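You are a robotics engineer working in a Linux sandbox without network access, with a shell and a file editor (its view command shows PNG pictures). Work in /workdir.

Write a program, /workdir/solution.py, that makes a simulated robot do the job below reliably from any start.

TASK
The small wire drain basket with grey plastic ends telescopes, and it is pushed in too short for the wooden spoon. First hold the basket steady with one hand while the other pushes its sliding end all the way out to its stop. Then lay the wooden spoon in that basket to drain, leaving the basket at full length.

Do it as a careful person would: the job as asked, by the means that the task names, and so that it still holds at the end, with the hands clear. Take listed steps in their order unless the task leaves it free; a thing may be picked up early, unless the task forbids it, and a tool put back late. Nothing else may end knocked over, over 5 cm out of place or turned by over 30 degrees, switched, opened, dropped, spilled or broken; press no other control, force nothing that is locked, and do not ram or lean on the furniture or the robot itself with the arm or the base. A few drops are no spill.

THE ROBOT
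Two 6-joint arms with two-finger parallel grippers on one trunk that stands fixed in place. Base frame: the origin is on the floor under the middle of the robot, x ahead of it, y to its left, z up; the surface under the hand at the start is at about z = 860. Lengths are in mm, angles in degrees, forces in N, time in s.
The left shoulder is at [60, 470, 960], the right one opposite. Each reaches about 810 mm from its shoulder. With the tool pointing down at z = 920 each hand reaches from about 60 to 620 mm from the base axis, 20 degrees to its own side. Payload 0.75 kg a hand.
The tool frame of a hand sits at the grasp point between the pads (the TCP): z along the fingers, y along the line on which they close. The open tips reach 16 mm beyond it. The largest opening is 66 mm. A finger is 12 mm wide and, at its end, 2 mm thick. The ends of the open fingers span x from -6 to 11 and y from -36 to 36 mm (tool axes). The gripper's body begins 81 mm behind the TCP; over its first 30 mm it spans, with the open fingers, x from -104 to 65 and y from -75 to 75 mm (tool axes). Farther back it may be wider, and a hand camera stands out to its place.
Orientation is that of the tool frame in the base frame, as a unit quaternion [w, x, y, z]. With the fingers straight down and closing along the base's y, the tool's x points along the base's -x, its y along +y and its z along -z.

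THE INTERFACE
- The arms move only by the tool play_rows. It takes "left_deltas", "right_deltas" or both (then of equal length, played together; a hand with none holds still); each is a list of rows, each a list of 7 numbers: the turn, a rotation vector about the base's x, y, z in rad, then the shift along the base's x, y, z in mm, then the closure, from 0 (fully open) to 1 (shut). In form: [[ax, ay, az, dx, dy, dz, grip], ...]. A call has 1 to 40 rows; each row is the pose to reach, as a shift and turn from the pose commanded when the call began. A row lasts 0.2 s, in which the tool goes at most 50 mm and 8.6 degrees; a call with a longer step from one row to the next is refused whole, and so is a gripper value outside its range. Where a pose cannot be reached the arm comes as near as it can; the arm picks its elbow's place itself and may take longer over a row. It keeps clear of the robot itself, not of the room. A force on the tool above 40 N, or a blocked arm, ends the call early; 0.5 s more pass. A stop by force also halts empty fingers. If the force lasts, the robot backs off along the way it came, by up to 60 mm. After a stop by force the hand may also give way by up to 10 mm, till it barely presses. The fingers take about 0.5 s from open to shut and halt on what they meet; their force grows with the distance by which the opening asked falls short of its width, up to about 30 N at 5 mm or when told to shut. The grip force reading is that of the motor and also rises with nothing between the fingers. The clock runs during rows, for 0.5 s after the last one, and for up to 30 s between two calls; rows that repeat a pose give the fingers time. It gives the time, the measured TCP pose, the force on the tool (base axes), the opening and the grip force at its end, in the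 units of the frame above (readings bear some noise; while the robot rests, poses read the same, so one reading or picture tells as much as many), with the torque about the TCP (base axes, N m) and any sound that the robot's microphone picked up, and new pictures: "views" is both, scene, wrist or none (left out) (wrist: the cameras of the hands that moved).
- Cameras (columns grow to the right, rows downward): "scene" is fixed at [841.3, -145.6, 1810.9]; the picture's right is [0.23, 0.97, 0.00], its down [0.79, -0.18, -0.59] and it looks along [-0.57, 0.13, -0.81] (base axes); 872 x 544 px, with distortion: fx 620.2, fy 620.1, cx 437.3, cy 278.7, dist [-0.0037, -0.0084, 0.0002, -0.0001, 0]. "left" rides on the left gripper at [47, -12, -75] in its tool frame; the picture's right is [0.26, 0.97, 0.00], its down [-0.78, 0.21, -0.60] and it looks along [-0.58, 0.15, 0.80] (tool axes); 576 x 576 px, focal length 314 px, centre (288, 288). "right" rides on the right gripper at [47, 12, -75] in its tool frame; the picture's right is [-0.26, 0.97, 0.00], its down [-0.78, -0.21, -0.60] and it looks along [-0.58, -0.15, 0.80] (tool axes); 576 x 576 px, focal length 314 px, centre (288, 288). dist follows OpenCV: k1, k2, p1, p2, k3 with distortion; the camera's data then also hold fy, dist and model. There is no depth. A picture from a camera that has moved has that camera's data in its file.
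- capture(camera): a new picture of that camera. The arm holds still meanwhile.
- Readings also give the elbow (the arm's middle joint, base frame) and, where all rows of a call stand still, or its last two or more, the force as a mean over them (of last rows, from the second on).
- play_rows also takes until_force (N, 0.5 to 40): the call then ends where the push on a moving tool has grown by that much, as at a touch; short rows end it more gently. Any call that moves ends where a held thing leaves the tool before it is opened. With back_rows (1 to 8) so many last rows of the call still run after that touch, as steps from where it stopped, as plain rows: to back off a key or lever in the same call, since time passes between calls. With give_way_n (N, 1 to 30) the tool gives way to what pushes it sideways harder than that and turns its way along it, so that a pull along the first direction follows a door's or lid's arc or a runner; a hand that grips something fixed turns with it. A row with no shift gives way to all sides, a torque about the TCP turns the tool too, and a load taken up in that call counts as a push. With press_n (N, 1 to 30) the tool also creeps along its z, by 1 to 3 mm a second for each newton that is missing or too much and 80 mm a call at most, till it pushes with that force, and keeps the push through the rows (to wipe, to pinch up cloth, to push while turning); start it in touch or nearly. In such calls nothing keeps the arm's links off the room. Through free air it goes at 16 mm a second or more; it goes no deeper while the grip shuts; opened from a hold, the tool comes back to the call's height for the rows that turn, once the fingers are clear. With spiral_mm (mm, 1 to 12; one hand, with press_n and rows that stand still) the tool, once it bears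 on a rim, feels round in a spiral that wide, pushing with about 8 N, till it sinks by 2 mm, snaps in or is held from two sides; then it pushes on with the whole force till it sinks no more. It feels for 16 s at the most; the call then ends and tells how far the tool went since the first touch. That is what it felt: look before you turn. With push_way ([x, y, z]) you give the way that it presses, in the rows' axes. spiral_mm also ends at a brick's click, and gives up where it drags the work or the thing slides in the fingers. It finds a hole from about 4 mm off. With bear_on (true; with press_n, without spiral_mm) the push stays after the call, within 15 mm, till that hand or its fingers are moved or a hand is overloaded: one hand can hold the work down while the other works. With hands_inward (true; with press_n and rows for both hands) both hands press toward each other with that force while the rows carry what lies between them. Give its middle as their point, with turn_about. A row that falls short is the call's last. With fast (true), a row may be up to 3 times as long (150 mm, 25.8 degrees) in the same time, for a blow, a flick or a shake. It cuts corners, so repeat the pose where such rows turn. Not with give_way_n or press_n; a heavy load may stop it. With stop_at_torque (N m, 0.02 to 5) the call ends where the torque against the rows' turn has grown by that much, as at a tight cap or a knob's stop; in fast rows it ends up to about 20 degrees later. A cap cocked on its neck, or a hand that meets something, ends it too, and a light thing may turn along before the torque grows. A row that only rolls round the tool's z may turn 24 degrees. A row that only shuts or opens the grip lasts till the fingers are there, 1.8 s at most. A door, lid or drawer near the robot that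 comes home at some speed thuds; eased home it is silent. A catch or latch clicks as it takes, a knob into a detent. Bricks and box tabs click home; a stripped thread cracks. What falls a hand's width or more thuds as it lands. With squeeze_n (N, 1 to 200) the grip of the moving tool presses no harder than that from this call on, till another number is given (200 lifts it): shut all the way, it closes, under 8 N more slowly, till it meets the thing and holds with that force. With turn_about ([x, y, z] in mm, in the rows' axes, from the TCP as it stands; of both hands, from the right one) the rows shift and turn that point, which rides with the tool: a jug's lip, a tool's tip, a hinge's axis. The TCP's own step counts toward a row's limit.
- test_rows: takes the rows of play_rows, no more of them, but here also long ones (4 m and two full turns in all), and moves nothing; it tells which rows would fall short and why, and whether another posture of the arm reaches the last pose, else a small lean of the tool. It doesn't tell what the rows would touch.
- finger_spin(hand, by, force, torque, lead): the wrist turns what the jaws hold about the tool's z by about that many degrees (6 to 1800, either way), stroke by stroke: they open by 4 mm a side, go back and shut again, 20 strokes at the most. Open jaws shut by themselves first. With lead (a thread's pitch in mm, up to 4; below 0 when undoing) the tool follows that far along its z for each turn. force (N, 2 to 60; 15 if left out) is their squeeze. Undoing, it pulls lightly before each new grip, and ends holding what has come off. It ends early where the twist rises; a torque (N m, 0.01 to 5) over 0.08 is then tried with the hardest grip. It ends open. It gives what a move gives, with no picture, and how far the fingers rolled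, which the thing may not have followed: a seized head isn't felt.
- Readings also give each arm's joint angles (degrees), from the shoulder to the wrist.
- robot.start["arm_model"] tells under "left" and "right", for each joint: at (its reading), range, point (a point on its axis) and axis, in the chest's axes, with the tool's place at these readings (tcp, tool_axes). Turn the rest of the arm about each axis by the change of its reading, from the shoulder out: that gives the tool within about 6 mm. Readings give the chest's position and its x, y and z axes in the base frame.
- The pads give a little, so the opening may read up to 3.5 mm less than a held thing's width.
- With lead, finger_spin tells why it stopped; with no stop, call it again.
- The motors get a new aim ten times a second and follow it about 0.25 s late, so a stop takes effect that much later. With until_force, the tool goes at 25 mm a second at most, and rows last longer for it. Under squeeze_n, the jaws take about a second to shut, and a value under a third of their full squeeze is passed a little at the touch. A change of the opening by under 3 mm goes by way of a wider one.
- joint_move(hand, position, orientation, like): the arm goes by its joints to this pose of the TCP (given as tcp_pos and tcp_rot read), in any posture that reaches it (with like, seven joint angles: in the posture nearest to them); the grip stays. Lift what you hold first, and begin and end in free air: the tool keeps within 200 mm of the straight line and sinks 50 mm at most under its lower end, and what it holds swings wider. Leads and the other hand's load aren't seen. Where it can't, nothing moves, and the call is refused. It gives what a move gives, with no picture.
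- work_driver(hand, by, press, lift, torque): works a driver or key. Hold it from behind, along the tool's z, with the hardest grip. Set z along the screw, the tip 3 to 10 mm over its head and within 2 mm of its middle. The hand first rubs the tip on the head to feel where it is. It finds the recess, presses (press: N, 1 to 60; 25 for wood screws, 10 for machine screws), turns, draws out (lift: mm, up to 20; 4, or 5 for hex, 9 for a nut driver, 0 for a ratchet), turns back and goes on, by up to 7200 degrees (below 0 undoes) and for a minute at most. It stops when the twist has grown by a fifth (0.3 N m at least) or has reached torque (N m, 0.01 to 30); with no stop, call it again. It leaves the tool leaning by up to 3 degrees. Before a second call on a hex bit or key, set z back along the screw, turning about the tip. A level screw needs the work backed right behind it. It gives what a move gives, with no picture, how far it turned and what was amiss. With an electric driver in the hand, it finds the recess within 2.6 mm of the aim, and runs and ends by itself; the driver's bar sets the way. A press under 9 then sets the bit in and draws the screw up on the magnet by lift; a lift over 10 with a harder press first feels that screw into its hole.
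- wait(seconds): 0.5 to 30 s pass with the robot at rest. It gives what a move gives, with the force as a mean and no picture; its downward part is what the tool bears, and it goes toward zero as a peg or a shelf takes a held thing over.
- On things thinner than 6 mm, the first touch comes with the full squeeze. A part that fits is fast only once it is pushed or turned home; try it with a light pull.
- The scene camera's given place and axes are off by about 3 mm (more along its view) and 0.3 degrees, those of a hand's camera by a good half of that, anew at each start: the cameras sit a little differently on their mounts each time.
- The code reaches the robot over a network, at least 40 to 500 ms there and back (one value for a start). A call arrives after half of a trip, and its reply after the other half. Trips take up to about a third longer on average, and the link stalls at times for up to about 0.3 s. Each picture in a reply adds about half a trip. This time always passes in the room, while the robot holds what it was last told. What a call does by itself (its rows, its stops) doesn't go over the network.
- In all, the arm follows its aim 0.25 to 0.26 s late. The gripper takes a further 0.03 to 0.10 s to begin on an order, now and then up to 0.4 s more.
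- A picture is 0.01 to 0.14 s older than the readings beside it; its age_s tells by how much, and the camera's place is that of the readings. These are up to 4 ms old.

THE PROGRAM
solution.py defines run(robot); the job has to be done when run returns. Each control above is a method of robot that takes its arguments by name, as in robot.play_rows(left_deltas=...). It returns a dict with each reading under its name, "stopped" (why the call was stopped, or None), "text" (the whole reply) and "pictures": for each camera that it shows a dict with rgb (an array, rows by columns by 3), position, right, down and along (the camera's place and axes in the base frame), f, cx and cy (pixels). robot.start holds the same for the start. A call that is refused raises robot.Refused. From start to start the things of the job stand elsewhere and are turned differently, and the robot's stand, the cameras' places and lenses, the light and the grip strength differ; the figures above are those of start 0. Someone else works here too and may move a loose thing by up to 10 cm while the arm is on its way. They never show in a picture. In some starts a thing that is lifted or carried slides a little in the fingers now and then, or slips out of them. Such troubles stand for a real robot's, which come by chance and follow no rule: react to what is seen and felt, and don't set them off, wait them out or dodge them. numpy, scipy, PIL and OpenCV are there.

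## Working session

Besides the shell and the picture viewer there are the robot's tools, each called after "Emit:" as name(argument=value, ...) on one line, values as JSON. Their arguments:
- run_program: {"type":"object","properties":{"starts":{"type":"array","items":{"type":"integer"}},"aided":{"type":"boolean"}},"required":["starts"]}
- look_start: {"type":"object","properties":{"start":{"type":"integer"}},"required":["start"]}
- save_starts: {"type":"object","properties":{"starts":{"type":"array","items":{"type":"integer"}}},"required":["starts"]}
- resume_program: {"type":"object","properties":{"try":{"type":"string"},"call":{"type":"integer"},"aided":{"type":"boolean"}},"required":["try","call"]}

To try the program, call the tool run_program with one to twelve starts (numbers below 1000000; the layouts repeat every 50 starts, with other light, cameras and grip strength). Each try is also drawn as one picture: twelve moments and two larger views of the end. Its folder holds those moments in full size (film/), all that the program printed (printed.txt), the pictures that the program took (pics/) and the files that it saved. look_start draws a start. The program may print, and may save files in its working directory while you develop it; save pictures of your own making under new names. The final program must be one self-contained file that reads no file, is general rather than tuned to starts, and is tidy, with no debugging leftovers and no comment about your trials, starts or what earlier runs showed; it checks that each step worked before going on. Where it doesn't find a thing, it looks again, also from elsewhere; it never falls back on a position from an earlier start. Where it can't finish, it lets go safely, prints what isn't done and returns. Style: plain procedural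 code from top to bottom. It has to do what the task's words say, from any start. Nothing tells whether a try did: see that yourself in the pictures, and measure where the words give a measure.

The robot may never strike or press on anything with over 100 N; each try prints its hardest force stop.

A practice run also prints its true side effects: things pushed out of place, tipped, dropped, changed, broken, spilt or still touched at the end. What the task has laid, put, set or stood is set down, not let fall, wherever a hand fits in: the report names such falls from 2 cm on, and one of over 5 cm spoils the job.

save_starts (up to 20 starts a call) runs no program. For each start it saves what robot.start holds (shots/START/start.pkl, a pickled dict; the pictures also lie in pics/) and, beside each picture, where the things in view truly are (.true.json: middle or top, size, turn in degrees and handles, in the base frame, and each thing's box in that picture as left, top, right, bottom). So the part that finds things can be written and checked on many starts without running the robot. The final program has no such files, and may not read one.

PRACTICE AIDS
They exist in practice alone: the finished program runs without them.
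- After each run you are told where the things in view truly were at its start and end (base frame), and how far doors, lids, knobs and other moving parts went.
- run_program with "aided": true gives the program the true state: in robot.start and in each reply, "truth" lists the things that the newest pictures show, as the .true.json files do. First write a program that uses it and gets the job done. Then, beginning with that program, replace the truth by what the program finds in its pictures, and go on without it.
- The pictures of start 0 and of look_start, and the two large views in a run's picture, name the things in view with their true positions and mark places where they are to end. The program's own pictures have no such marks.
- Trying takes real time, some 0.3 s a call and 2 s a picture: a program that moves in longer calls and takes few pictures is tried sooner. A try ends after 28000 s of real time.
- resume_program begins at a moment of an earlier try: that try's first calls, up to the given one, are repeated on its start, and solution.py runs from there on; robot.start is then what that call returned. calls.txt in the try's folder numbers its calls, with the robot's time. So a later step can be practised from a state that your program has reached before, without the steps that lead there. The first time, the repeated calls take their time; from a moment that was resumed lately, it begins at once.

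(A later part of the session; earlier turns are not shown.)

```bash
cd /workdir && sed -n 990,1400p solution.py
```

```text
                 + first_look_cost(rig, hand, frame @ grips))
        if basket[3] >= FULL:
            costs = picks + bed_costs + turn_costs(arm, frame @ grips, laid)
            k = costs.argmin()
            plans.append({"cost": costs[k], "hand": hand, "grip": grips[k], "width": widths[k], "bed": beds[k]})
        if len(spots):
            there = reach_costs(rig, hand, spots)
            relays[hand] = picks + there + turn_costs(arm, frame @ grips, spots[:, None] @ grips)
            onward = np.minimum(onward, (there + grip_costs + bed_costs + turn_costs(arm, spots[:, None] @ grips, laid)).min(1))
    for hand in relays:
        costs = RELAY_COST * (1 + rig["relays"]) + relays[hand] + (spot_costs + onward)[:, None]
        i, k = np.unravel_index(costs.argmin(), costs.shape)
        plans.append({"cost": costs[i, k], "hand": hand, "grip": grips[k], "width": widths[k], "spot": spots[i]})
    return cheapest(plans)


# ---------------------------------------------------------------- looking and approaching

def withdraw(rig, hand):
    """Draw a hand back and up, square to the line on which its fingers close, then open it and park it."""
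    for _ in range(4):
        tool = tool_pose(rig, hand)
        way = [0, 0, 1] - tool[2, 1] * tool[:3, 1] - tool[:3, 2]
        if tool[2, 3] < TABLE + 120:
            slide_to(rig, hand, shifted(tool, (TABLE + 135 - tool[2, 3]) * way / way[2]), 12)
    if rig["closure"][hand] > 0:
        set_opening(rig, hand, OPEN_WIDTH)
    for _ in range(2):
        if miss(rig, hand, rig["parking"][hand]) > 25:
            travel(rig, hand, rig["parking"][hand])


def view_from_above(rig, point):
    """A hand camera's view from over a point of the counter, or None where no arm can give one."""
    plan = lookout(rig, point)
    if plan is None:
        return None
    travel(rig, plan["hand"], plan["tool"])
    view = look(rig, plan["hand"])
    withdraw(rig, plan["hand"])
    return view


def views_of_counter(rig, points):
    """The scene camera's view and then, while more are asked for, a hand camera's from over each of some points."""
    yield look(rig, "scene")
    for point in points:
        view = view_from_above(rig, point)
        if view is not None:
            yield view


def find_basket(rig, last):
    """The basket's place and slide, or None. The last place only tells which end is which."""
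    for view in views_of_counter(rig, ([450, 150], [450, -100], [300, 50])):
        for slides in ([0.0] if last is None else [last[3]], [0.0, 55.0, TRAVEL]):
            place, match = search_basket(view, slides, last)
            if match > LEAST_MATCH:
                return np.r_[place[:3], np.clip(place[3], 0, TRAVEL), 0, 0, 0]
    return None


def find_spoon(rig, basket):
    """The spoon's place, on the counter or in the basket, or None.

    An unsure sighting is looked at from straight above. A hand camera's sighting counts for
    less the farther aside it lies.
    """
    place, match = search_spoon(look(rig, "scene"))
    points, looked_at = [middle_of(basket)[:2], [300, -150], [300, 150]], []
    while match <= SURE_MATCH and points and len(looked_at) < 6:
        unchecked = match > FAINT_MATCH and all(np.linalg.norm(place[:2] - point) > 50 for point in looked_at)
        looked_at.append(place[:2] if unchecked else points.pop(0))
        view = view_from_above(rig, looked_at[-1])
        if view is not None:
            found, quality = search_spoon(view)
            quality -= min(np.linalg.norm(found[:2] - looked_at[-1]) / 600, 0.3)
            if quality > match:
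                place, match = found, quality
    if match < LEAST_MATCH:
        return None
    return np.r_[place[:3], 0, FLOOR * lies_in(place, basket), 0, 0]


def locate(view, shape_of, place, free_slide=False):
    """Where a hand camera's view shows a thing that is expected at a place, or None.

    A faint match, as of a thing that is mostly hidden, counts only where it bears out the expected place.
    """
    if view is None:
        return None
    found, match = best_fit(view, shape_of, [place], free_slide)
    if match < GOOD_MATCH or np.linalg.norm((found - place)[:2]) > 20:
        nearby = guesses(view, shape_of, place, 130, np.arange(-40, 41, 5.0), 4)
        found, match = best_fit(view, shape_of, [place, *nearby], free_slide)
    return found if match > (FAINT_MATCH if np.linalg.norm((found - place)[:2]) < 12 else LEAST_MATCH) else None


def measured_again(rig, basket):
    """The basket's place with the slide that a hand camera shows from above."""
    seen = locate(view_from_above(rig, middle_of(basket)), basket_shape, basket, free_slide=True)
    return basket if seen is None else np.r_[basket[:3], np.clip(seen[3], 0, TRAVEL), basket[4:]]


def survey(rig, basket, lying):
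    """Look down on the counter beyond the sliding end. Gives points of what stands there, other than some given ones."""
    view = view_from_above(rig, apply(level_frame(basket), [[SLIDING_EDGE + basket[3] + 20, 0, 0]])[0])
    seen = locate(view, basket_shape, basket)
    points = np.zeros((0, 3)) if seen is None else apply(level_frame(basket), things_beyond(view, seen))
    return points[(points[:, 0] > CLEAR_FRONT) & (clearance_map(lying)[map_cells(points)] > 30)]


def approach(rig, hand, shape_of, place, stations):
    """Take a hand to some poses in a thing's frame, looking for the thing at each and centring on it.

    Gives the thing's place as this hand sees it, or None where it is lost or has been moved.
    """
    planned, stations = place, list(stations)
    for _ in range(len(stations) + 3):
        if not travel(rig, hand, target(place, stations[0])):
            return None
        place = locate(look(rig, hand), shape_of, place)
        if place is None or abs(wrap(place[2] - planned[2])) > 15 or np.linalg.norm((place - planned)[:2]) > 45:
            return None
        error = miss(rig, hand, target(place, stations[0]))
        if len(stations) == 1 and error < 22:
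            return place if error < 7 or settle_at(rig, hand, target(place, stations[0]), 5.0) else None
        if len(stations) > 1 and error < 30:
            stations.pop(0)
    return None


def touch_down(rig, hand, goal):
    """Lower a hand in small steps until it is held up by what lies below, then ease its push. True where that is near a pose."""
    settle_at(rig, hand, shifted(goal, [0, 0, 16]), step=8)
    stalls = 0
    for _ in range(14):
        height = tool_pose(rig, hand)[2, 3] - goal[2, 3]
        if height > 40:
            return False
        stopped = slide_to(rig, hand, shifted(goal, [0, 0, height - 4]), 3)
        stalls = stalls + 1 if tool_pose(rig, hand)[2, 3] - goal[2, 3] > height - 1.8 else 0
        if stopped and height < 20:
            return True
        if stalls > (height > 8):
            send(rig, hand, np.eye(4), [shifted(np.eye(4), [0, 0, 2 + 4 * stalls])])
            return True
    return False


# ---------------------------------------------------------------- extending the basket

def take_hold(rig, plan, basket):
    """Grip the rim of the planned end and slide the basket to its spot, if that is elsewhere. True where that worked."""
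    hand, grip = plan["holder"], plan["grip"]
    place = approach(rig, hand, basket_shape, basket, [backed_off(grip, height) for height in (FIRST_LOOK, 65, 38)])
    if place is None or not settle_at(rig, hand, target(place, grip), step=8):
        return False
    set_opening(rig, hand, 0, squeeze_n=25)
    if not 18 < opening(rig, hand) < 54:
        return False
    if plan["spot"] is basket:
        return True
    move = level_frame(plan["spot"]) @ np.linalg.inv(level_frame(basket))
    shift = (move @ level_frame(basket) @ grip - level_frame(basket) @ grip)[:3, 3]
    tool = tool_pose(rig, hand)
    return settle_at(rig, hand, pose(tool[:3, 3] + shift, move[:3, :3] @ tool[:3, :3]), step=4)


def push_out(rig, plan, place):
    """Push the sliding end from inside till the hands stop moving apart.

    Gives True where they did so near the full length, False where they did so short of it and
    None where they met nothing. The surest sign of the stop is that the holding hand is dragged
    along. A stop on force is the weakest, since the joints' friction can set it off.
    """
    holder, hand = plan["holder"], OTHER[plan["holder"]]
    along, touch, held = level_frame(place)[:3, 0], target(place, plan["touch"]), tool_pose(rig, holder)
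    way = TRAVEL - place[3]

    def advance(which, start):
        return (tool_pose(rig, which) - start)[:3, 3] @ along

    for share in (0.4, 1.0):
        slide_to(rig, hand, shifted(touch, share * (way - 10) * along), 6)
    stalls, at_stop = 0, None
    for _ in range(16):
        pushed, dragged = advance(hand, touch), advance(holder, held)
        stopped = slide_to(rig, hand, shifted(touch, (pushed + 6) * along), 3)
        spread, drag = advance(hand, touch) - advance(holder, held), advance(holder, held) - dragged
        if spread > pushed - dragged + 2.5:
            stalls = 0
        else:
            stalls += 2 if drag > 1.5 and way > 30 else 0.5 if stopped else 1
        if stalls >= (1.5 if spread > way - 14 else 4):
            at_stop = bool(spread > way - 14)
        if at_stop is not None or spread > way + 30:
            break
    slide_to(rig, hand, shifted(tool_pose(rig, hand), [0, 0, 8] - 20 * along), 6)
    return at_stop


def extend_basket(rig, plan, basket):
    """Hold the basket with one hand while the other pushes its end out, or only shift it where that is the plan.

    Gives what the push felt, or None where there was none.
    """
    holder, hand, at_stop = plan["holder"], OTHER[plan["holder"]], None
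    if not take_hold(rig, plan, basket):
        rig["failed"][holder].append((level_frame(basket) @ plan["grip"], FAILURE_COST))
    elif "touch" in plan:
        before = shifted(plan["touch"], [-RUN_UP, 0, 0])
        place = approach(rig, hand, basket_shape, plan["spot"], [backed_off(before, height) for height in (FIRST_LOOK, 65)])
        if place is not None:
            set_opening(rig, hand, plan["width"])
            if settle_at(rig, hand, target(place, before), step=8):
                at_stop = push_out(rig, plan, place)
        if not at_stop:
            rig["failed"][hand].append((level_frame(plan["spot"]) @ plan["touch"], FAILURE_COST))
    withdraw(rig, hand)
    set_opening(rig, holder, OPEN_WIDTH)
    withdraw(rig, holder)
    return at_stop


# ---------------------------------------------------------------- moving the spoon

def holds_spoon(rig, hand):
    return SPOON_WIDTHS[0] < opening(rig, hand) < SPOON_WIDTHS[1]


def grip_spoon(rig, plan, spoon):
    """Set the fingertips down on both sides of the handle and shut them. True where they have it.

    In the basket the tips may sink between the rods and shut on those, and are then raised a little.
    """
    hand, grip = plan["hand"], plan["grip"]
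    set_opening(rig, hand, plan["width"], squeeze_n=200)
    place = approach(rig, hand, spoon_shape, spoon, [backed_off(grip, height) for height in (FIRST_LOOK, HOVER, 40)])
    if place is None or not touch_down(rig, hand, target(place, grip)):
        return False
    set_opening(rig, hand, 0)
    for _ in range(3):
        if opening(rig, hand) > SPOON_WIDTHS[1]:
            set_opening(rig, hand, PICK_WIDTH)
            slide_to(rig, hand, shifted(tool_pose(rig, hand), [0, 0, 5]), 3)
            set_opening(rig, hand, 0)
    return holds_spoon(rig, hand)


def carry(rig, plan, basket, goal):
    """Carry the spoon to a pose of the hand. True where it arrived in the hand."""
    hand = plan["hand"]
    for _ in range(3):
        if not holds_spoon(rig, hand):
            return False
        if not play(rig, hand, level_route(rig["arm"][hand], tool_pose(rig, hand), goal, held_points(plan), basket)):
            return settle_at(rig, hand, goal, 5.0) and holds_spoon(rig, hand)
    return False


def lay_in_basket(rig, plan, basket):
    """Lower the held spoon until it rests on the basket's floor. True where it does."""
    hand, local = plan["hand"], plan["bed"] @ plan["grip"]
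    stations = [shifted(local, [0, 0, height]) for height in (CARRY - FLOOR, 50)]
    if not carry(rig, plan, basket, target(basket, stations[0])):
        return False
    place = approach(rig, hand, basket_shape, basket, stations)
    return place is not None and holds_spoon(rig, hand) and touch_down(rig, hand, target(place, local)) and holds_spoon(rig, hand)


def lay_on_counter(rig, plan, basket, tool):
    return carry(rig, plan, basket, shifted(tool, [0, 0, LIFT])) and touch_down(rig, plan["hand"], tool)


def let_go(rig, hand):
    """Open a shut hand a little, raise it and only then open it wide, so that its tips don't spread against the rods."""
    narrow = opening(rig, hand) + 6
    for _ in range(3):
        set_opening(rig, hand, narrow)
        slide_to(rig, hand, shifted(tool_pose(rig, hand), [0, 0, 7]), 4)
        set_opening(rig, hand, max(narrow, RELEASE_WIDTH))
        if opening(rig, hand) > RELEASE_WIDTH - 3:
            break


def move_spoon(rig, plan, spoon, basket):
    """Take the spoon to its bed or its spot. True where it was set down there.

    If it is still held when a step fails, it is laid back where it was.
    """
    hand, laid, blame = plan["hand"], False, FAILURE_COST
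    if grip_spoon(rig, plan, spoon):
        picked_at = tool_pose(rig, hand)
        slide_to(rig, hand, shifted(picked_at, way_out(rig, plan, picked_at, basket) + [0, 0, LIFT]), 10)
        laid = lay_in_basket(rig, plan, basket) if "bed" in plan else lay_on_counter(rig, plan, basket, plan["spot"] @ plan["grip"])
        if not holds_spoon(rig, hand):
            blame = SLIP_COST
        elif not laid:
            lay_on_counter(rig, plan, basket, picked_at)
    if not laid:
        rig["failed"][hand].append((level_frame(spoon) @ plan["grip"], blame))
    rig["relays"] = rig["relays"] + 1 if laid and "spot" in plan else 0
    if rig["closure"][hand] == 1:
        let_go(rig, hand)
    withdraw(rig, hand)
    return laid


# ---------------------------------------------------------------- the job

def points_on_counter(spoon, basket):
    """Points over the spoon where it lies outside the basket, else none."""
    if spoon is None or lies_in(spoon, basket):
        return np.zeros((0, 3))
    return apply(level_frame(spoon), spoon_points())


def work_at_length(rig, basket, spoon, home, blocked):
    """Clear the sliding end's way and extend the basket. Gives whether anything could be planned, and what the push felt.

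    After a push that ended short, something is taken to stand against the sliding end.
    """
    lying = points_on_counter(spoon, basket)
    if basket[3] < FULL and outside_basket(extended(basket), lying) < 12:
        plan = plan_laying(rig, spoon, basket)
        if plan is not None:
            move_spoon(rig, plan, spoon, basket)
            return True, None
    if blocked:
        rig["things"] = np.r_[rig["things"], apply(level_frame(basket), [[SLIDING_EDGE + basket[3], v, 0] for v in (-60, 0, 60)])]
    else:
        rig["things"] = survey(rig, basket, lying)
    rig["clearance"], obstacles = clearance_map(rig["things"]), np.r_[rig["things"], lying]
    plan = plan_extension(rig, basket, home, obstacles)
    if plan is None:
        return False, None
    return True, extend_basket(rig, plan, basket)


def put_back(rig, basket, spoon, home):
    """Slide the basket back toward its home if it stands too far off. True where that was tried."""
    if displacement(basket, home) <= TOLERATED_SHARE:
        return False
    plan = plan_return(rig, basket, home, np.r_[rig["things"], points_on_counter(spoon, basket)])
    if plan is not None:
        extend_basket(rig, plan, basket)
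    return plan is not None


def do_job(rig):
    """Look, do the next step that is due, and look again. Gives what is left undone and why, or None."""
    basket, home, felt = None, None, None
    stops_felt, returns, laid = 0, 0, False
    due = both_steps = "extending the basket and laying the spoon in it"
    for hand in HANDS:
        withdraw(rig, hand)
    for _ in range(ROUNDS):
        basket = find_basket(rig, basket)
        if basket is None:
            return f"{due}. The basket was not found."
        pushed, felt = felt is not None, None
        if stops_felt and (pushed or basket[3] < FULL):
            basket = measured_again(rig, basket)
        if stops_felt and basket[3] >= FULL - 1.5 * (stops_felt - 1):
            due, basket = "laying the spoon in the basket", extended(basket)
        else:
            due = both_steps
        spoon = find_spoon(rig, basket)
        if home is None:
            home = basket
            if spoon is not None:
                rig["edge"] = apply(level_frame(spoon), spoon_points())[:, 0].min()
        if returns < 4 and put_back(rig, basket, spoon, home):
            returns += 1
        elif due == both_steps:
            planned, felt = work_at_length(rig, basket, spoon, home, pushed and basket[3] < FULL)
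            if not planned:
                return f"{due}. The basket is out of reach."
            if felt:
                stops_felt, basket = stops_felt + 1, extended(basket)
        elif spoon is None:
            return f"{due}. The spoon was not found."
        elif laid and lies_in(spoon, basket):
            return "putting the basket back in its place." if displacement(basket, home) > 1 else None
        else:
            plan = plan_laying(rig, spoon, basket)
            if plan is None:
                return f"{due}. The spoon lies where neither hand can take it."
            laid = move_spoon(rig, plan, spoon, basket) and "bed" in plan
    return f"{due}. All attempts are used up."


def run(robot):
    arms = {hand: arm_geometry(robot.start, hand) for hand in HANDS}
    eye = np.array(robot.start["pictures"]["scene"]["position"])
    rig = {"robot": robot, "reading": robot.start, "arm": arms, "parking": {hand: parking_pose(arms[hand], eye) for hand in HANDS},
           "senses": {hand: np.ones(6) for hand in HANDS}, "closure": {hand: 0.0 for hand in HANDS},
           "failed": {hand: [] for hand in HANDS}, "relays": 0, "edge": CLEAR_FRONT,
           "things": np.zeros((0, 3)), "clearance": clearance_map(np.zeros((0, 3)))}
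    undone = do_job(rig)
    print("Done." if undone is None else "Not done: " + undone)
```

Emit:
run_program(starts=[40,41,42,43,44,45,46,47,48,49], aided=false)

```text
start 40: the program ran to its end; ended at 400 s after 173 calls; force stops 0; side effects: none; picture: runs/040_start40/film.png
truly, at the start (base frame, mm): drain basket middle [403.0, 132.0, 900.0], turned -72.0 degrees; drain basket sliding end middle [433.0, 38.0, 894.0], slid to -0.0 (shut 0.0, open 110.0); wooden spoon middle [276.0, -164.0, 869.0], turned -90.0 degrees; drain basket top [416.0, 92.0, 871.0], turned -72.0 degrees; toaster browning dial middle [602.0, -110.0, 898.0], turned to 100.0 degrees (shut 0.0, open 250.0); toaster cancel button middle [605.0, -50.0, 898.0], slid to -0.0 (shut 0.0, open 2.0)
truly, at the end (base frame, mm): drain basket middle [399.0, 115.0, 900.0], turned -70.0 degrees; drain basket sliding end middle [469.0, -82.0, 894.0], slid to 110.0 (shut 0.0, open 110.0); wooden spoon middle [426.0, 20.0, 877.0], turned -70.0 degrees; drain basket top [414.0, 76.0, 871.0], turned -70.0 degrees; small plate middle [547.0, -450.0, 876.0], turned -160.0 degrees; small plate middle [548.0, -450.0, 870.0], turned 180.0 degrees; bread plate middle [580.0, 415.0, 870.0], turned 180.0 degrees
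truly, parts that move: drain basket sliding end slides from 0 (shut) to 110 (open) mm: -0 at the start, -0.4 to 110 on the way, 110 at the end; toaster browning dial turns from 0 (shut) to 250 (open) degrees: 100 at the start, 100 to 100 on the way, 100 at the end; toaster cancel button slides from 0 (shut) to 2 (open) mm: -0 at the start, -0 to -0 on the way, -0 at the end; toaster lever slides from 0 (shut) to 76 (open) mm: -0 at the start, -0 to -0 on the way, -0 at the end; tea drawer slides from 0 (shut) to 420 (open) mm: 0 at the start, 0 to 0 on the way, 0 at the end
Done.

start 41: the program ran to its end; ended at 345 s after 136 calls; force stops 0; side effects: none; picture: runs/040_start41/film.png
truly, at the start (base frame, mm): drain basket middle [428.0, 62.0, 900.0], turned 29.0 degrees; drain basket sliding end middle [514.0, 110.0, 894.0], slid to -0.0 (shut 0.0, open 110.0); wooden spoon middle [259.0, -237.0, 869.0], turned -99.0 degrees; drain basket top [464.0, 82.0, 871.0], turned 29.0 degrees; toaster browning dial middle [601.0, -110.0, 898.0], turned to 100.0 degrees (shut 0.0, open 250.0); toaster cancel button middle [605.0, -50.0, 898.0], slid to -0.0 (shut 0.0, open 2.0); slice of bread middle [580.0, 416.0, 873.0]; bread plate middle [580.0, 415.0, 870.0], turned 180.0 degrees
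truly, at the end (base frame, mm): drain basket middle [427.0, 45.0, 900.0], turned 35.0 degrees; drain basket sliding end middle [598.0, 166.0, 894.0], slid to 110.0 (shut 0.0, open 110.0); wooden spoon middle [504.0, 94.0, 877.0], turned 23.0 degrees; drain basket top [462.0, 70.0, 871.0], turned 35.0 degrees; dishcloth middle [534.0, 580.0, 863.0]; slice of bread middle [580.0, 416.0, 873.0]; bread plate middle [580.0, 415.0, 870.0], turned 180.0 degrees
truly, parts that move: drain basket sliding end slides from 0 (shut) to 110 (open) mm: -0 at the start, -0 to 110 on the way, 110 at the end; toaster browning dial turns from 0 (shut) to 250 (open) degrees: 100 at the start, 100 to 100 on the way, 100 at the end; toaster cancel button slides from 0 (shut) to 2 (open) mm: -0 at the start, -0 to -0 on the way, -0 at the end; toaster lever slides from 0 (shut) to 76 (open) mm: -0 at the start, -0 to -0 on the way, -0 at the end; tea drawer slides from 0 (shut) to 420 (open) mm: 0 at the start, 0 to 0 on the way, 0 at the end; cup drawer slides from 0 (shut) to 420 (open) mm: 0 at the start, 0 to 0 on the way, 0 at the end
Done.

start 42: the program ran to its end; ended at 290 s after 130 calls; force stops 0; side effects: none; picture: runs/040_start42/film.png
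truly, at the start (base frame, mm): drain basket middle [367.0, 188.0, 900.0], turned -128.0 degrees; drain basket sliding end middle [306.0, 110.0, 894.0], slid to -0.0 (shut 0.0, open 110.0); wooden spoon middle [276.0, -114.0, 869.0], turned -90.0 degrees; drain basket top [341.0, 155.0, 871.0], turned -128.0 degrees; toaster browning dial middle [602.0, -60.0, 898.0], turned to 100.0 degrees (shut 0.0, open 250.0); toaster cancel button middle [605.0, 0.0, 898.0], slid to -0.0 (shut 0.0, open 2.0)
truly, at the end (base frame, mm): drain basket middle [365.0, 184.0, 900.0], turned -129.0 degrees; drain basket sliding end middle [235.0, 21.0, 894.0], slid to 110.0 (shut 0.0, open 110.0); wooden spoon middle [302.0, 93.0, 876.0], turned 48.0 degrees; drain basket top [338.0, 151.0, 871.0], turned -129.0 degrees; small plate middle [547.0, -400.0, 876.0], turned -160.0 degrees; small plate middle [548.0, -400.0, 870.0], turned 180.0 degrees; slice of bread middle [580.0, 466.0, 873.0]; bread plate middle [580.0, 465.0, 870.0], turned 180.0 degrees
truly, parts that move: drain basket sliding end slides from 0 (shut) to 110 (open) mm: -0 at the start, -0 to 110 on the way, 110 at the end; toaster browning dial turns from 0 (shut) to 250 (open) degrees: 100 at the start, 100 to 100 on the way, 100 at the end; toaster cancel button slides from 0 (shut) to 2 (open) mm: -0 at the start, -0 to -0 on the way, -0 at the end; tea drawer slides from 0 (shut) to 420 (open) mm: 0 at the start, 0 to 0 on the way, 0 at the end; toaster lever slides from 0 (shut) to 76 (open) mm: -0 at the start, -0 to -0 on the way, -0 at the end; cutlery drawer slides from 0 (shut) to 420 (open) mm: 0 at the start, 0 to 0 on the way, 0 at the end
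Done.

start 43: the program ran to its end; ended at 484 s after 195 calls; force stops 0; side effects: none; picture: runs/040_start43/film.png
truly, at the start (base frame, mm): drain basket middle [417.0, 113.0, 900.0], turned -12.0 degrees; drain basket sliding end middle [513.0, 92.0, 894.0], slid to -0.0 (shut 0.0, open 110.0); wooden spoon middle [299.0, -196.0, 869.0], turned -71.0 degrees; drain basket top [458.0, 104.0, 871.0], turned -12.0 degrees; toaster cancel button middle [605.0, -100.0, 898.0], slid to -0.0 (shut 0.0, open 2.0); toaster browning dial middle [601.0, -160.0, 898.0], turned to 100.0 degrees (shut 0.0, open 250.0)
truly, at the end (base frame, mm): drain basket middle [381.0, 114.0, 900.0], turned -6.0 degrees; drain basket sliding end middle [589.0, 92.0, 894.0], slid to 109.6 (shut 0.0, open 110.0); wooden spoon middle [478.0, 96.0, 877.0], turned -5.0 degrees; drain basket top [423.0, 109.0, 871.0], turned -6.0 degrees; small plate middle [547.0, -500.0, 876.0], turned -160.0 degrees; small plate middle [548.0, -500.0, 870.0], turned 180.0 degrees; slice of bread middle [580.0, 366.0, 873.0]; bread plate middle [580.0, 365.0, 870.0], turned 180.0 degrees
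truly, parts that move: drain basket sliding end slides from 0 (shut) to 110 (open) mm: -0 at the start, -0.5 to 110 on the way, 109.6 at the end; toaster cancel button slides from 0 (shut) to 2 (open) mm: -0 at the start, -0 to -0 on the way, -0 at the end; toaster browning dial turns from 0 (shut) to 250 (open) degrees: 100 at the start, 100 to 100 on the way, 100 at the end; toaster lever slides from 0 (shut) to 76 (open) mm: -0 at the start, -0 to -0 on the way, -0 at the end; tea drawer slides from 0 (shut) to 420 (open) mm: 0 at the start, 0 to 0 on the way, 0 at the end
Done.

start 44: the program ran to its end; ended at 227 s after 101 calls; force stops 0; side effects: none; picture: runs/040_start44/film.png
truly, at the start (base frame, mm): drain basket middle [469.0, 96.0, 900.0], turned 101.0 degrees; drain basket sliding end middle [450.0, 194.0, 894.0], slid to -0.0 (shut 0.0, open 110.0); wooden spoon middle [286.0, -81.0, 869.0], turned -98.0 degrees; drain basket top [461.0, 138.0, 871.0], turned 101.0 degrees; small plate middle [547.0, -400.0, 876.0], turned -160.0 degrees; small plate middle [548.0, -400.0, 870.0], turned 180.0 degrees; slice of bread middle [580.0, 466.0, 873.0]; bread plate middle [580.0, 465.0, 870.0], turned 180.0 degrees
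truly, at the end (base frame, mm): drain basket middle [468.0, 102.0, 900.0], turned 106.0 degrees; drain basket sliding end middle [411.0, 303.0, 894.0], slid to 110.0 (shut 0.0, open 110.0); wooden spoon middle [437.0, 194.0, 876.0], turned -74.0 degrees; drain basket top [456.0, 143.0, 871.0], turned 106.0 degrees; slice of bread middle [580.0, 466.0, 873.0]; bread plate middle [580.0, 465.0, 870.0], turned 180.0 degrees; dishcloth middle [534.0, 631.0, 863.0]; small plate middle [547.0, -400.0, 876.0], turned -160.0 degrees; small plate middle [548.0, -400.0, 870.0], turned 180.0 degrees
truly, parts that move: drain basket sliding end slides from 0 (shut) to 110 (open) mm: -0 at the start, -0.2 to 110 on the way, 110 at the end; toaster browning dial turns from 0 (shut) to 250 (open) degrees: 100 at the start, 100 to 100 on the way, 100 at the end; toaster lever slides from 0 (shut) to 76 (open) mm: -0 at the start, -0 to -0 on the way, -0 at the end
Done.

start 45: the program ran to its end; ended at 549 s after 206 calls; force stops 0; side effects: none; picture: runs/040_start45/film.png
truly, at the start (base frame, mm): drain basket middle [461.0, 47.0, 900.0], turned 68.0 degrees; drain basket sliding end middle [498.0, 139.0, 894.0], slid to -0.0 (shut 0.0, open 110.0); wooden spoon middle [264.0, -139.0, 869.0], turned -86.0 degrees; drain basket top [477.0, 86.0, 871.0], turned 68.0 degrees; toaster cancel button middle [605.0, -50.0, 898.0], slid to -0.0 (shut 0.0, open 2.0); toaster browning dial middle [601.0, -110.0, 898.0], turned to 100.0 degrees (shut 0.0, open 250.0); slice of bread middle [580.0, 416.0, 873.0]; bread plate middle [580.0, 415.0, 870.0], turned 180.0 degrees
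truly, at the end (base frame, mm): drain basket middle [448.0, 9.0, 900.0], turned 68.0 degrees; drain basket sliding end middle [525.0, 203.0, 894.0], slid to 109.9 (shut 0.0, open 110.0); wooden spoon middle [468.0, 107.0, 879.0], turned -110.0 degrees; drain basket top [464.0, 49.0, 871.0], turned 68.0 degrees; small plate middle [547.0, -450.0, 876.0], turned -160.0 degrees; small plate middle [548.0, -450.0, 870.0], turned 180.0 degrees; slice of bread middle [580.0, 416.0, 873.0]; bread plate middle [580.0, 415.0, 870.0], turned 180.0 degrees
truly, parts that move: drain basket sliding end slides from 0 (shut) to 110 (open) mm: -0 at the start, -0 to 110 on the way, 109.9 at the end; toaster cancel button slides from 0 (shut) to 2 (open) mm: -0 at the start, -0 to -0 on the way, -0 at the end; toaster browning dial turns from 0 (shut) to 250 (open) degrees: 100 at the start, 100 to 100 on the way, 100 at the end; toaster lever slides from 0 (shut) to 76 (open) mm: -0 at the start, -0 to -0 on the way, -0 at the end; tea drawer slides from 0 (shut) to 420 (open) mm: 0 at the start, 0 to 0 on the way, 0 at the end
Done.

start 46: the program ran to its end; ended at 392 s after 144 calls; force stops 0; side effects: none; picture: runs/040_start46/film.png
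truly, at the start (base frame, mm): drain basket middle [491.0, 174.0, 900.0], turned -96.0 degrees; drain basket sliding end middle [480.0, 76.0, 894.0], slid to -0.0 (shut 0.0, open 110.0); wooden spoon middle [271.0, -176.0, 869.0], turned -81.0 degrees; drain basket top [486.0, 132.0, 871.0], turned -96.0 degrees; toaster browning dial middle [602.0, -110.0, 898.0], turned to 100.0 degrees (shut 0.0, open 250.0); toaster cancel button middle [605.0, -50.0, 898.0], slid to -0.0 (shut 0.0, open 2.0)
truly, at the end (base frame, mm): drain basket middle [490.0, 170.0, 900.0], turned -96.0 degrees; drain basket sliding end middle [470.0, -38.0, 894.0], slid to 110.0 (shut 0.0, open 110.0); wooden spoon middle [467.0, 84.0, 877.0], turned -97.0 degrees; drain basket top [486.0, 128.0, 871.0], turned -96.0 degrees; small plate middle [547.0, -450.0, 876.0], turned -160.0 degrees; small plate middle [548.0, -450.0, 870.0], turned 180.0 degrees; dishcloth middle [534.0, 581.0, 863.0]; slice of bread middle [580.0, 416.0, 873.0]; bread plate middle [580.0, 415.0, 870.0], turned 180.0 degrees
truly, parts that move: drain basket sliding end slides from 0 (shut) to 110 (open) mm: -0 at the start, -0.1 to 110 on the way, 110 at the end; toaster browning dial turns from 0 (shut) to 250 (open) degrees: 100 at the start, 100 to 100 on the way, 100 at the end; toaster cancel button slides from 0 (shut) to 2 (open) mm: -0 at the start, -0 to -0 on the way, -0 at the end; toaster lever slides from 0 (shut) to 76 (open) mm: -0 at the start, -0 to -0 on the way, -0 at the end; tea drawer slides from 0 (shut) to 420 (open) mm: 0 at the start, 0 to 0 on the way, 0 at the end
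Done.

start 47: the program ran to its end; ended at 251 s after 97 calls; force stops 0; side effects: none; picture: runs/040_start47/film.png
truly, at the start (base frame, mm): drain basket middle [458.0, 33.0, 900.0], turned -78.0 degrees; drain basket sliding end middle [479.0, -63.0, 894.0], slid to -0.0 (shut 0.0, open 110.0); wooden spoon middle [258.0, -79.0, 869.0], turned -79.0 degrees; drain basket top [467.0, -8.0, 871.0], turned -78.0 degrees; toaster cancel button middle [605.0, 0.0, 898.0], slid to -0.0 (shut 0.0, open 2.0); toaster browning dial middle [602.0, -60.0, 898.0], turned to 100.0 degrees (shut 0.0, open 250.0); small plate middle [547.0, -400.0, 876.0], turned -160.0 degrees; small plate middle [548.0, -400.0, 870.0], turned 180.0 degrees
truly, at the end (base frame, mm): drain basket middle [456.0, 25.0, 900.0], turned -78.0 degrees; drain basket sliding end middle [501.0, -180.0, 894.0], slid to 110.0 (shut 0.0, open 110.0); wooden spoon middle [466.0, -86.0, 879.0], turned -84.0 degrees; drain basket top [465.0, -17.0, 871.0], turned -78.0 degrees; small plate middle [547.0, -400.0, 876.0], turned -160.0 degrees; small plate middle [548.0, -400.0, 870.0], turned 180.0 degrees; slice of bread middle [580.0, 466.0, 873.0]; bread plate middle [580.0, 465.0, 870.0], turned 180.0 degrees; dishcloth middle [534.0, 631.0, 863.0]
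truly, parts that move: drain basket sliding end slides from 0 (shut) to 110 (open) mm: -0 at the start, -0.2 to 110 on the way, 110 at the end; toaster cancel button slides from 0 (shut) to 2 (open) mm: -0 at the start, -0 to -0 on the way, -0 at the end; toaster browning dial turns from 0 (shut) to 250 (open) degrees: 100 at the start, 100 to 100 on the way, 100 at the end; toaster lever slides from 0 (shut) to 76 (open) mm: -0 at the start, -0 to -0 on the way, -0 at the end
Done.

start 48: the program ran to its end; ended at 280 s after 99 calls; force stops 0; side effects: none; picture: runs/040_start48/film.png
truly, at the start (base frame, mm): drain basket middle [454.0, 89.0, 900.0], turned -177.0 degrees; drain basket sliding end middle [355.0, 84.0, 894.0], slid to -0.0 (shut 0.0, open 110.0); wooden spoon middle [293.0, -213.0, 869.0], turned -73.0 degrees; drain basket top [412.0, 87.0, 871.0], turned -177.0 degrees; toaster browning dial middle [602.0, -110.0, 898.0], turned to 100.0 degrees (shut 0.0, open 250.0); toaster cancel button middle [605.0, -50.0, 898.0], slid to -0.0 (shut 0.0, open 2.0); slice of bread middle [580.0, 416.0, 873.0]; bread plate middle [580.0, 415.0, 870.0], turned 180.0 degrees
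truly, at the end (base frame, mm): drain basket middle [458.0, 85.0, 900.0], turned -178.0 degrees; drain basket sliding end middle [249.0, 77.0, 893.0], slid to 110.0 (shut 0.0, open 110.0); wooden spoon middle [349.0, 75.0, 877.0], turned 13.0 degrees; drain basket top [416.0, 84.0, 870.0], turned -178.0 degrees; small plate middle [547.0, -450.0, 876.0], turned -160.0 degrees; small plate middle [548.0, -450.0, 870.0], turned 180.0 degrees; dishcloth middle [534.0, 581.0, 863.0]; slice of bread middle [580.0, 416.0, 873.0]; bread plate middle [580.0, 415.0, 870.0], turned 180.0 degrees
truly, parts that move: drain basket sliding end slides from 0 (shut) to 110 (open) mm: -0 at the start, -0 to 110 on the way, 110 at the end; toaster browning dial turns from 0 (shut) to 250 (open) degrees: 100 at the start, 100 to 100 on the way, 100 at the end; toaster cancel button slides from 0 (shut) to 2 (open) mm: -0 at the start, -0 to -0 on the way, -0 at the end; toaster lever slides from 0 (shut) to 76 (open) mm: -0 at the start, -0 to -0 on the way, -0 at the end; tea drawer slides from 0 (shut) to 420 (open) mm: 0 at the start, 0 to 0 on the way, 0 at the end
Done.

start 49: the program ran to its end; ended at 529 s after 211 calls; force stops 1, the hardest at 40 N; side effects: none; picture: runs/040_start49/film.png
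truly, at the start (base frame, mm): drain basket middle [385.0, 179.0, 900.0], turned -30.0 degrees; drain basket sliding end middle [471.0, 130.0, 894.0], slid to -0.0 (shut 0.0, open 110.0); wooden spoon middle [268.0, -135.0, 869.0], turned -91.0 degrees; drain basket top [421.0, 159.0, 871.0], turned -30.0 degrees; toaster browning dial middle [602.0, -60.0, 898.0], turned to 100.0 degrees (shut 0.0, open 250.0); toaster cancel button middle [605.0, 0.0, 898.0], slid to -0.0 (shut 0.0, open 2.0); rice jar lid middle [735.0, 125.0, 1002.0], turned 180.0 degrees
truly, at the end (base frame, mm): drain basket middle [351.0, 204.0, 900.0], turned -23.0 degrees; drain basket sliding end middle [543.0, 122.0, 894.0], slid to 110.0 (shut 0.0, open 110.0); wooden spoon middle [439.0, 159.0, 877.0], turned -23.0 degrees; drain basket top [390.0, 187.0, 871.0], turned -23.0 degrees; small plate middle [547.0, -400.0, 876.0], turned -160.0 degrees; small plate middle [548.0, -400.0, 870.0], turned 180.0 degrees
truly, parts that move: drain basket sliding end slides from 0 (shut) to 110 (open) mm: -0 at the start, -0.3 to 110 on the way, 110 at the end; toaster browning dial turns from 0 (shut) to 250 (open) degrees: 100 at the start, 100 to 100 on the way, 100 at the end; toaster cancel button slides from 0 (shut) to 2 (open) mm: -0 at the start, -0 to -0 on the way, -0 at the end; toaster lever slides from 0 (shut) to 76 (open) mm: -0 at the start, -0 to -0 on the way, -0 at the end; tea drawer slides from 0 (shut) to 420 (open) mm: 0 at the start, 0 to 0 on the way, 0 at the end; cutlery drawer slides from 0 (shut) to 420 (open) mm: 0 at the start, 0 to 0 on the way, 0 at the end
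Done.
```

View /workdir/runs/040_start40/film.png

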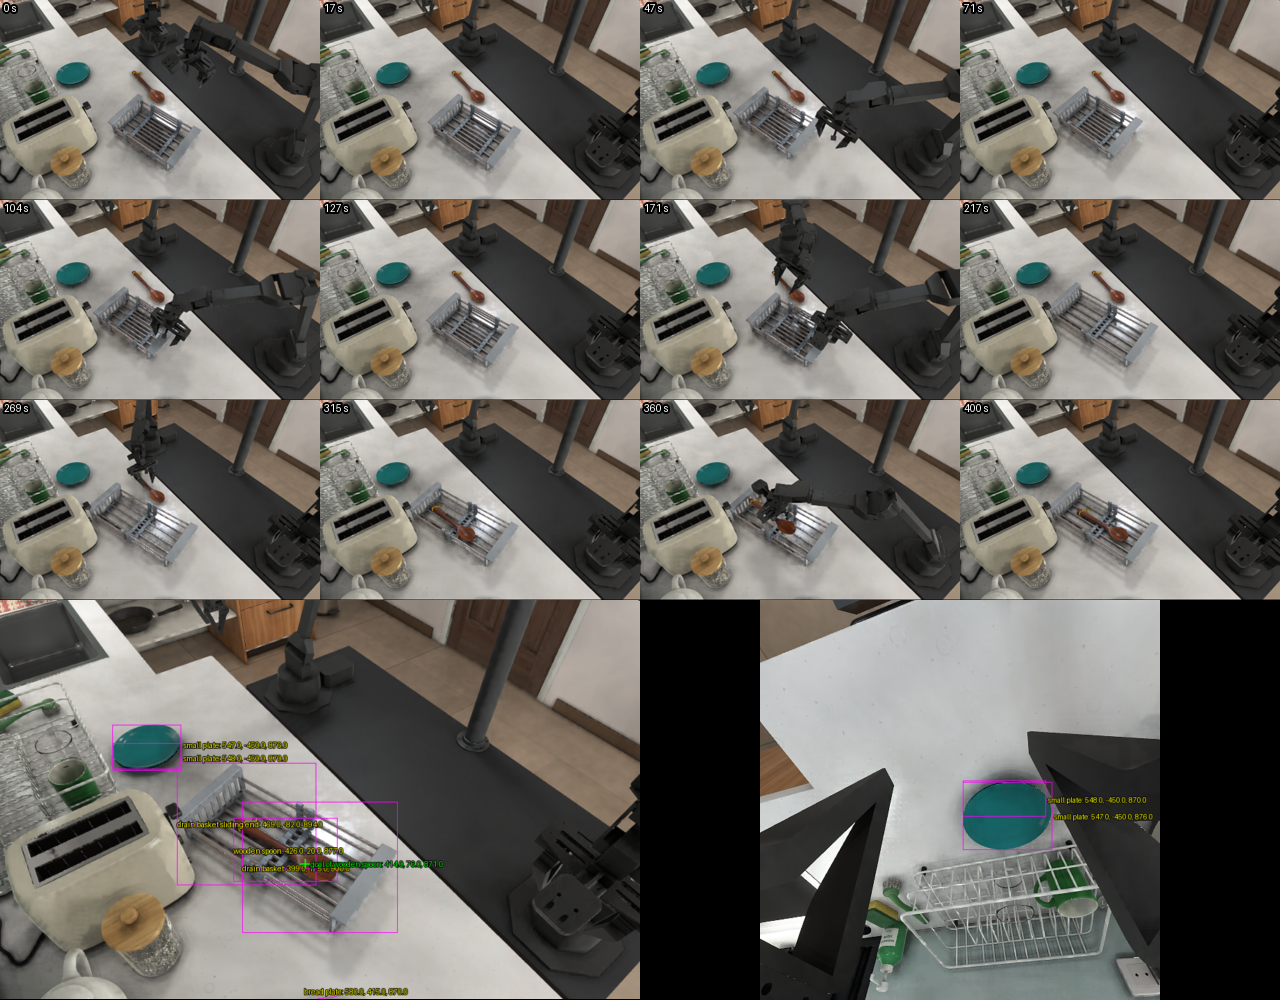

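View /workdir/runs/040_start45/film.png

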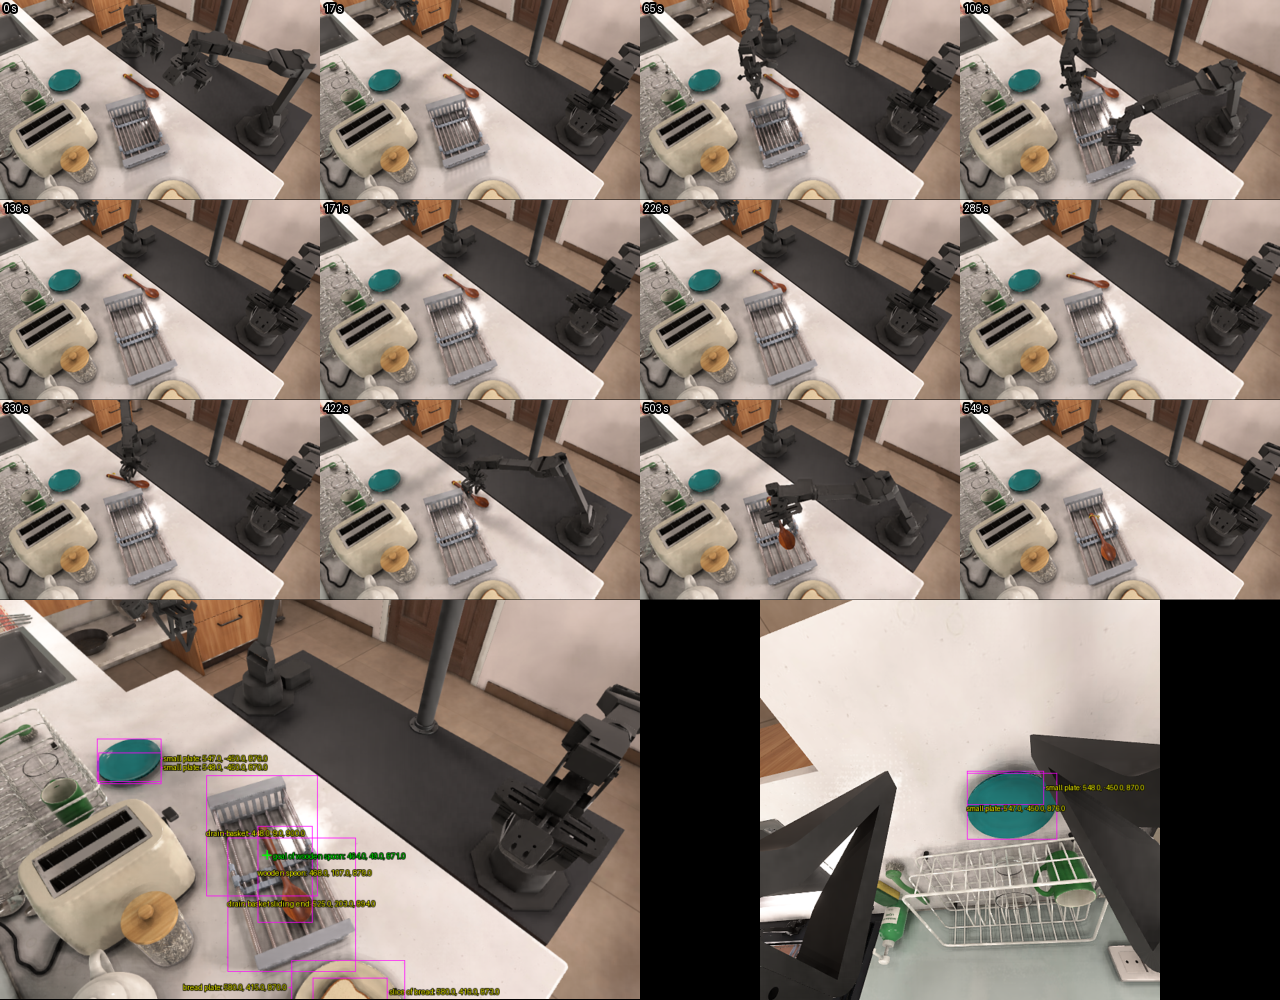

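View /workdir/runs/040_start49/film.png

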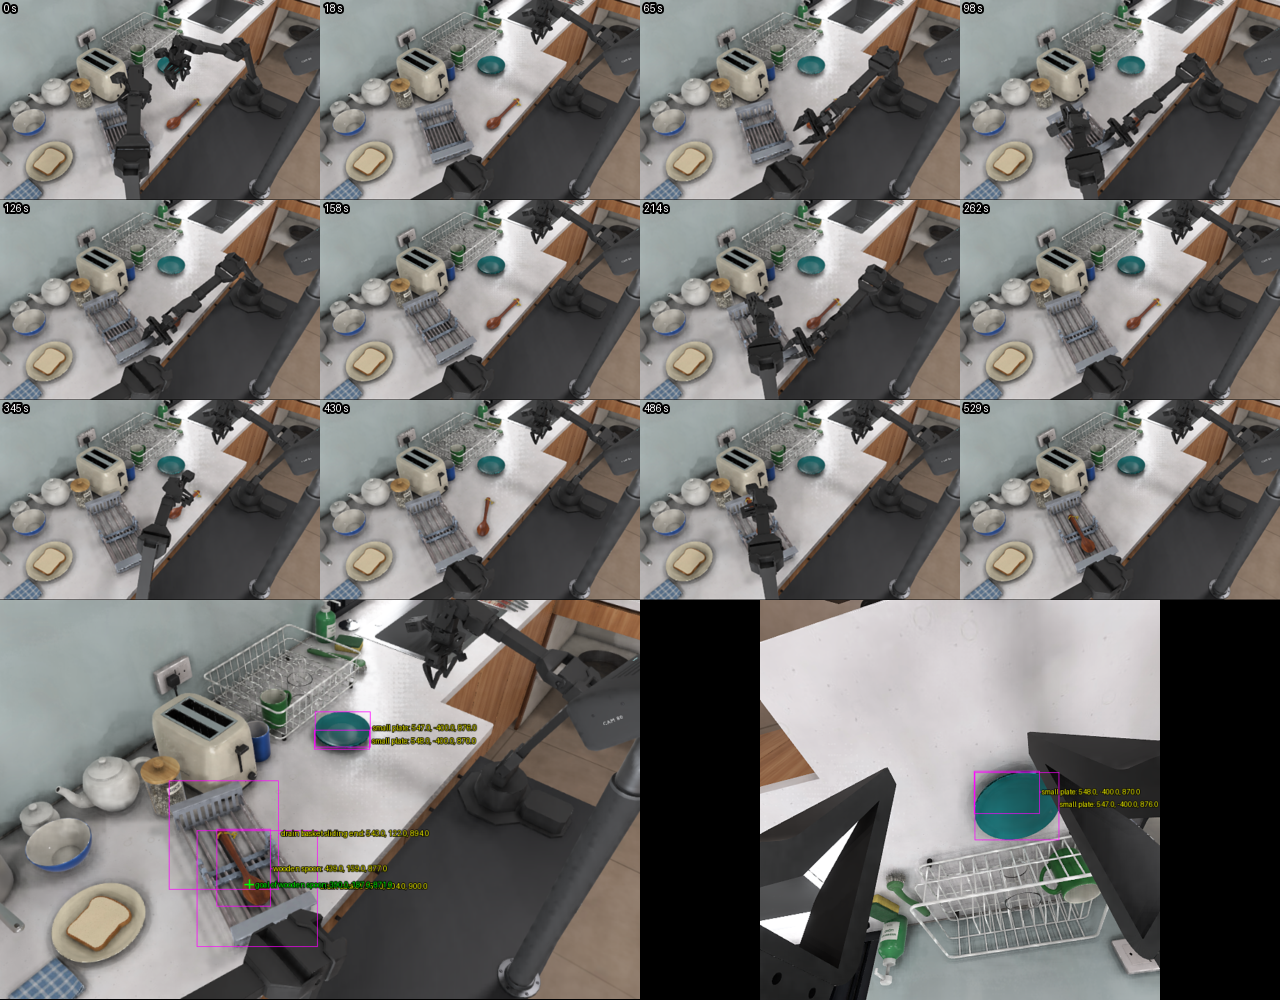

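```bash
cd /workdir && ls runs/040_start40 runs/040_start40/film && head -40 runs/040_start40/calls.txt | cut -c1-220
```

```text
runs/040_start40:
calls.txt
film
film.png
pics
printed.txt
solution.py

runs/040_start40/film:
00_0s.png
01_17s.png
02_47s.png
03_71s.png
04_104s.png
05_127s.png
06_171s.png
07_217s.png
08_269s.png
09_315s.png
10_360s.png
11_400s.png
1 4.3 s play_rows
2 5.4 s play_rows
3 9.7 s play_rows
4 10.7 s play_rows
5 10.7 s capture
6 17.0 s capture
7 25.1 s play_rows
8 25.9 s play_rows
9 26.0 s capture
10 30.7 s play_rows
11 31.7 s play_rows
12 41.4 s play_rows
13 42.2 s play_rows
14 42.3 s capture
15 45.9 s play_rows
16 46.6 s play_rows
17 46.7 s capture
18 63.7 s play_rows
19 70.4 s play_rows
20 71.2 s play_rows
21 71.3 s capture
22 76.7 s capture
23 91.9 s play_rows
24 92.7 s play_rows
25 92.8 s capture
26 96.8 s play_rows
27 97.6 s play_rows
28 97.7 s capture
29 100.4 s play_rows
30 101.2 s play_rows
31 101.3 s capture
32 104.2 s play_rows
33 106.0 s play_rows
34 110.4 s play_rows
35 111.6 s play_rows
36 113.4 s play_rows
37 119.9 s play_rows
38 120.7 s play_rows
39 120.7 s capture
40 126.8 s capture
```

```bash
cd /workdir && python3 - <<'E'
from PIL import Image
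for name,ss in (('a',(41,42,43,44)),('b',(46,47,48))):
    ims=[Image.open(f'runs/040_start{s}/film.png').crop((0,0,1280,600)) for s in ss]
    out=Image.new('RGB',(1280,600*len(ims)))
    for i,m in enumerate(ims): out.paste(m,(0,600*i))
    out.save(f'dev/final_films_{name}.png')
E
ls runs/040_start40/pics | head -5; ls runs/040_start40/pics | wc -l; sed -n 95,175p runs/040_start40/calls.txt | awk '{printf "%s:%s:%s ",$1,$2,substr($4,1,1)}'; echo; ls runs/040_start40/pics | grep png | tr '\n' ' '
```

```text
000_left.json
000_left.png
000_right.json
000_right.png
000_scene.json
76
95:263.4:p 96:264.4:p 97:264.5:c 98:269.4:p 99:270.4:p 100:271.4:p 101:272.4:p 102:273.4:p 103:274.4:p 104:275.4:p 105:276.1:p 106:277.9:p 107:280.1:p 108:283.9:p 109:284.7:p 110:285.7:p 111:286.5:p 112:286.6:c 113:289.3:p 114:290.1:p 115:290.2:c 116:293.7:p 117:294.6:p 118:295.4:p 119:296.2:p 120:297.2:p 121:298.1:p 122:299.1:p 123:300.1:p 124:301.1:p 125:301.9:p 126:303.6:p 127:304.8:p 128:305.9:p 129:308.3:p 130:309.5:p 131:314.4:p 132:315.4:p 133:315.4:c 134:322.7:c 135:334.6:p 136:339.7:p 137:340.7:p 138:340.8:c 139:344.2:p 140:345.0:p 141:345.1:c 142:348.0:p 143:348.8:p 144:348.9:c 145:351.9:p 146:353.1:p 147:354.2:p 148:355.3:p 149:356.1:p 150:357.5:p 151:359.5:p 152:363.4:p 153:364.2:p 154:365.2:p 155:366.0:p 156:366.1:c 157:370.2:p 158:371.0:p 159:371.1:c 160:377.1:p 161:378.1:p 162:379.1:p 163:380.1:p 164:380.9:p 165:382.1:p 166:383.3:p 167:384.4:p 168:386.6:p 169:387.8:p 170:392.7:p 171:393.5:p 172:393.6:c 173:400.2:c 
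000_left.png 000_right.png 000_scene.png 007_scene.png 008_scene.png 012_right.png 019_left.png 023_left.png 029_scene.png 030_scene.png 034_left.png 038_left.png 041_left.png 052_scene.png 053_scene.png 057_right.png 063_left.png 066_left.png 070_left.png 077_right.png 080_right.png 101_scene.png 105_left.png 108_scene.png 113_right.png 116_right.png 119_right.png 136_right.png 139_right.png 159_scene.png 160_scene.png 165_left.png 168_left.png 171_left.png 184_left.png 187_left.png 201_scene.png 202_scene.png 
```

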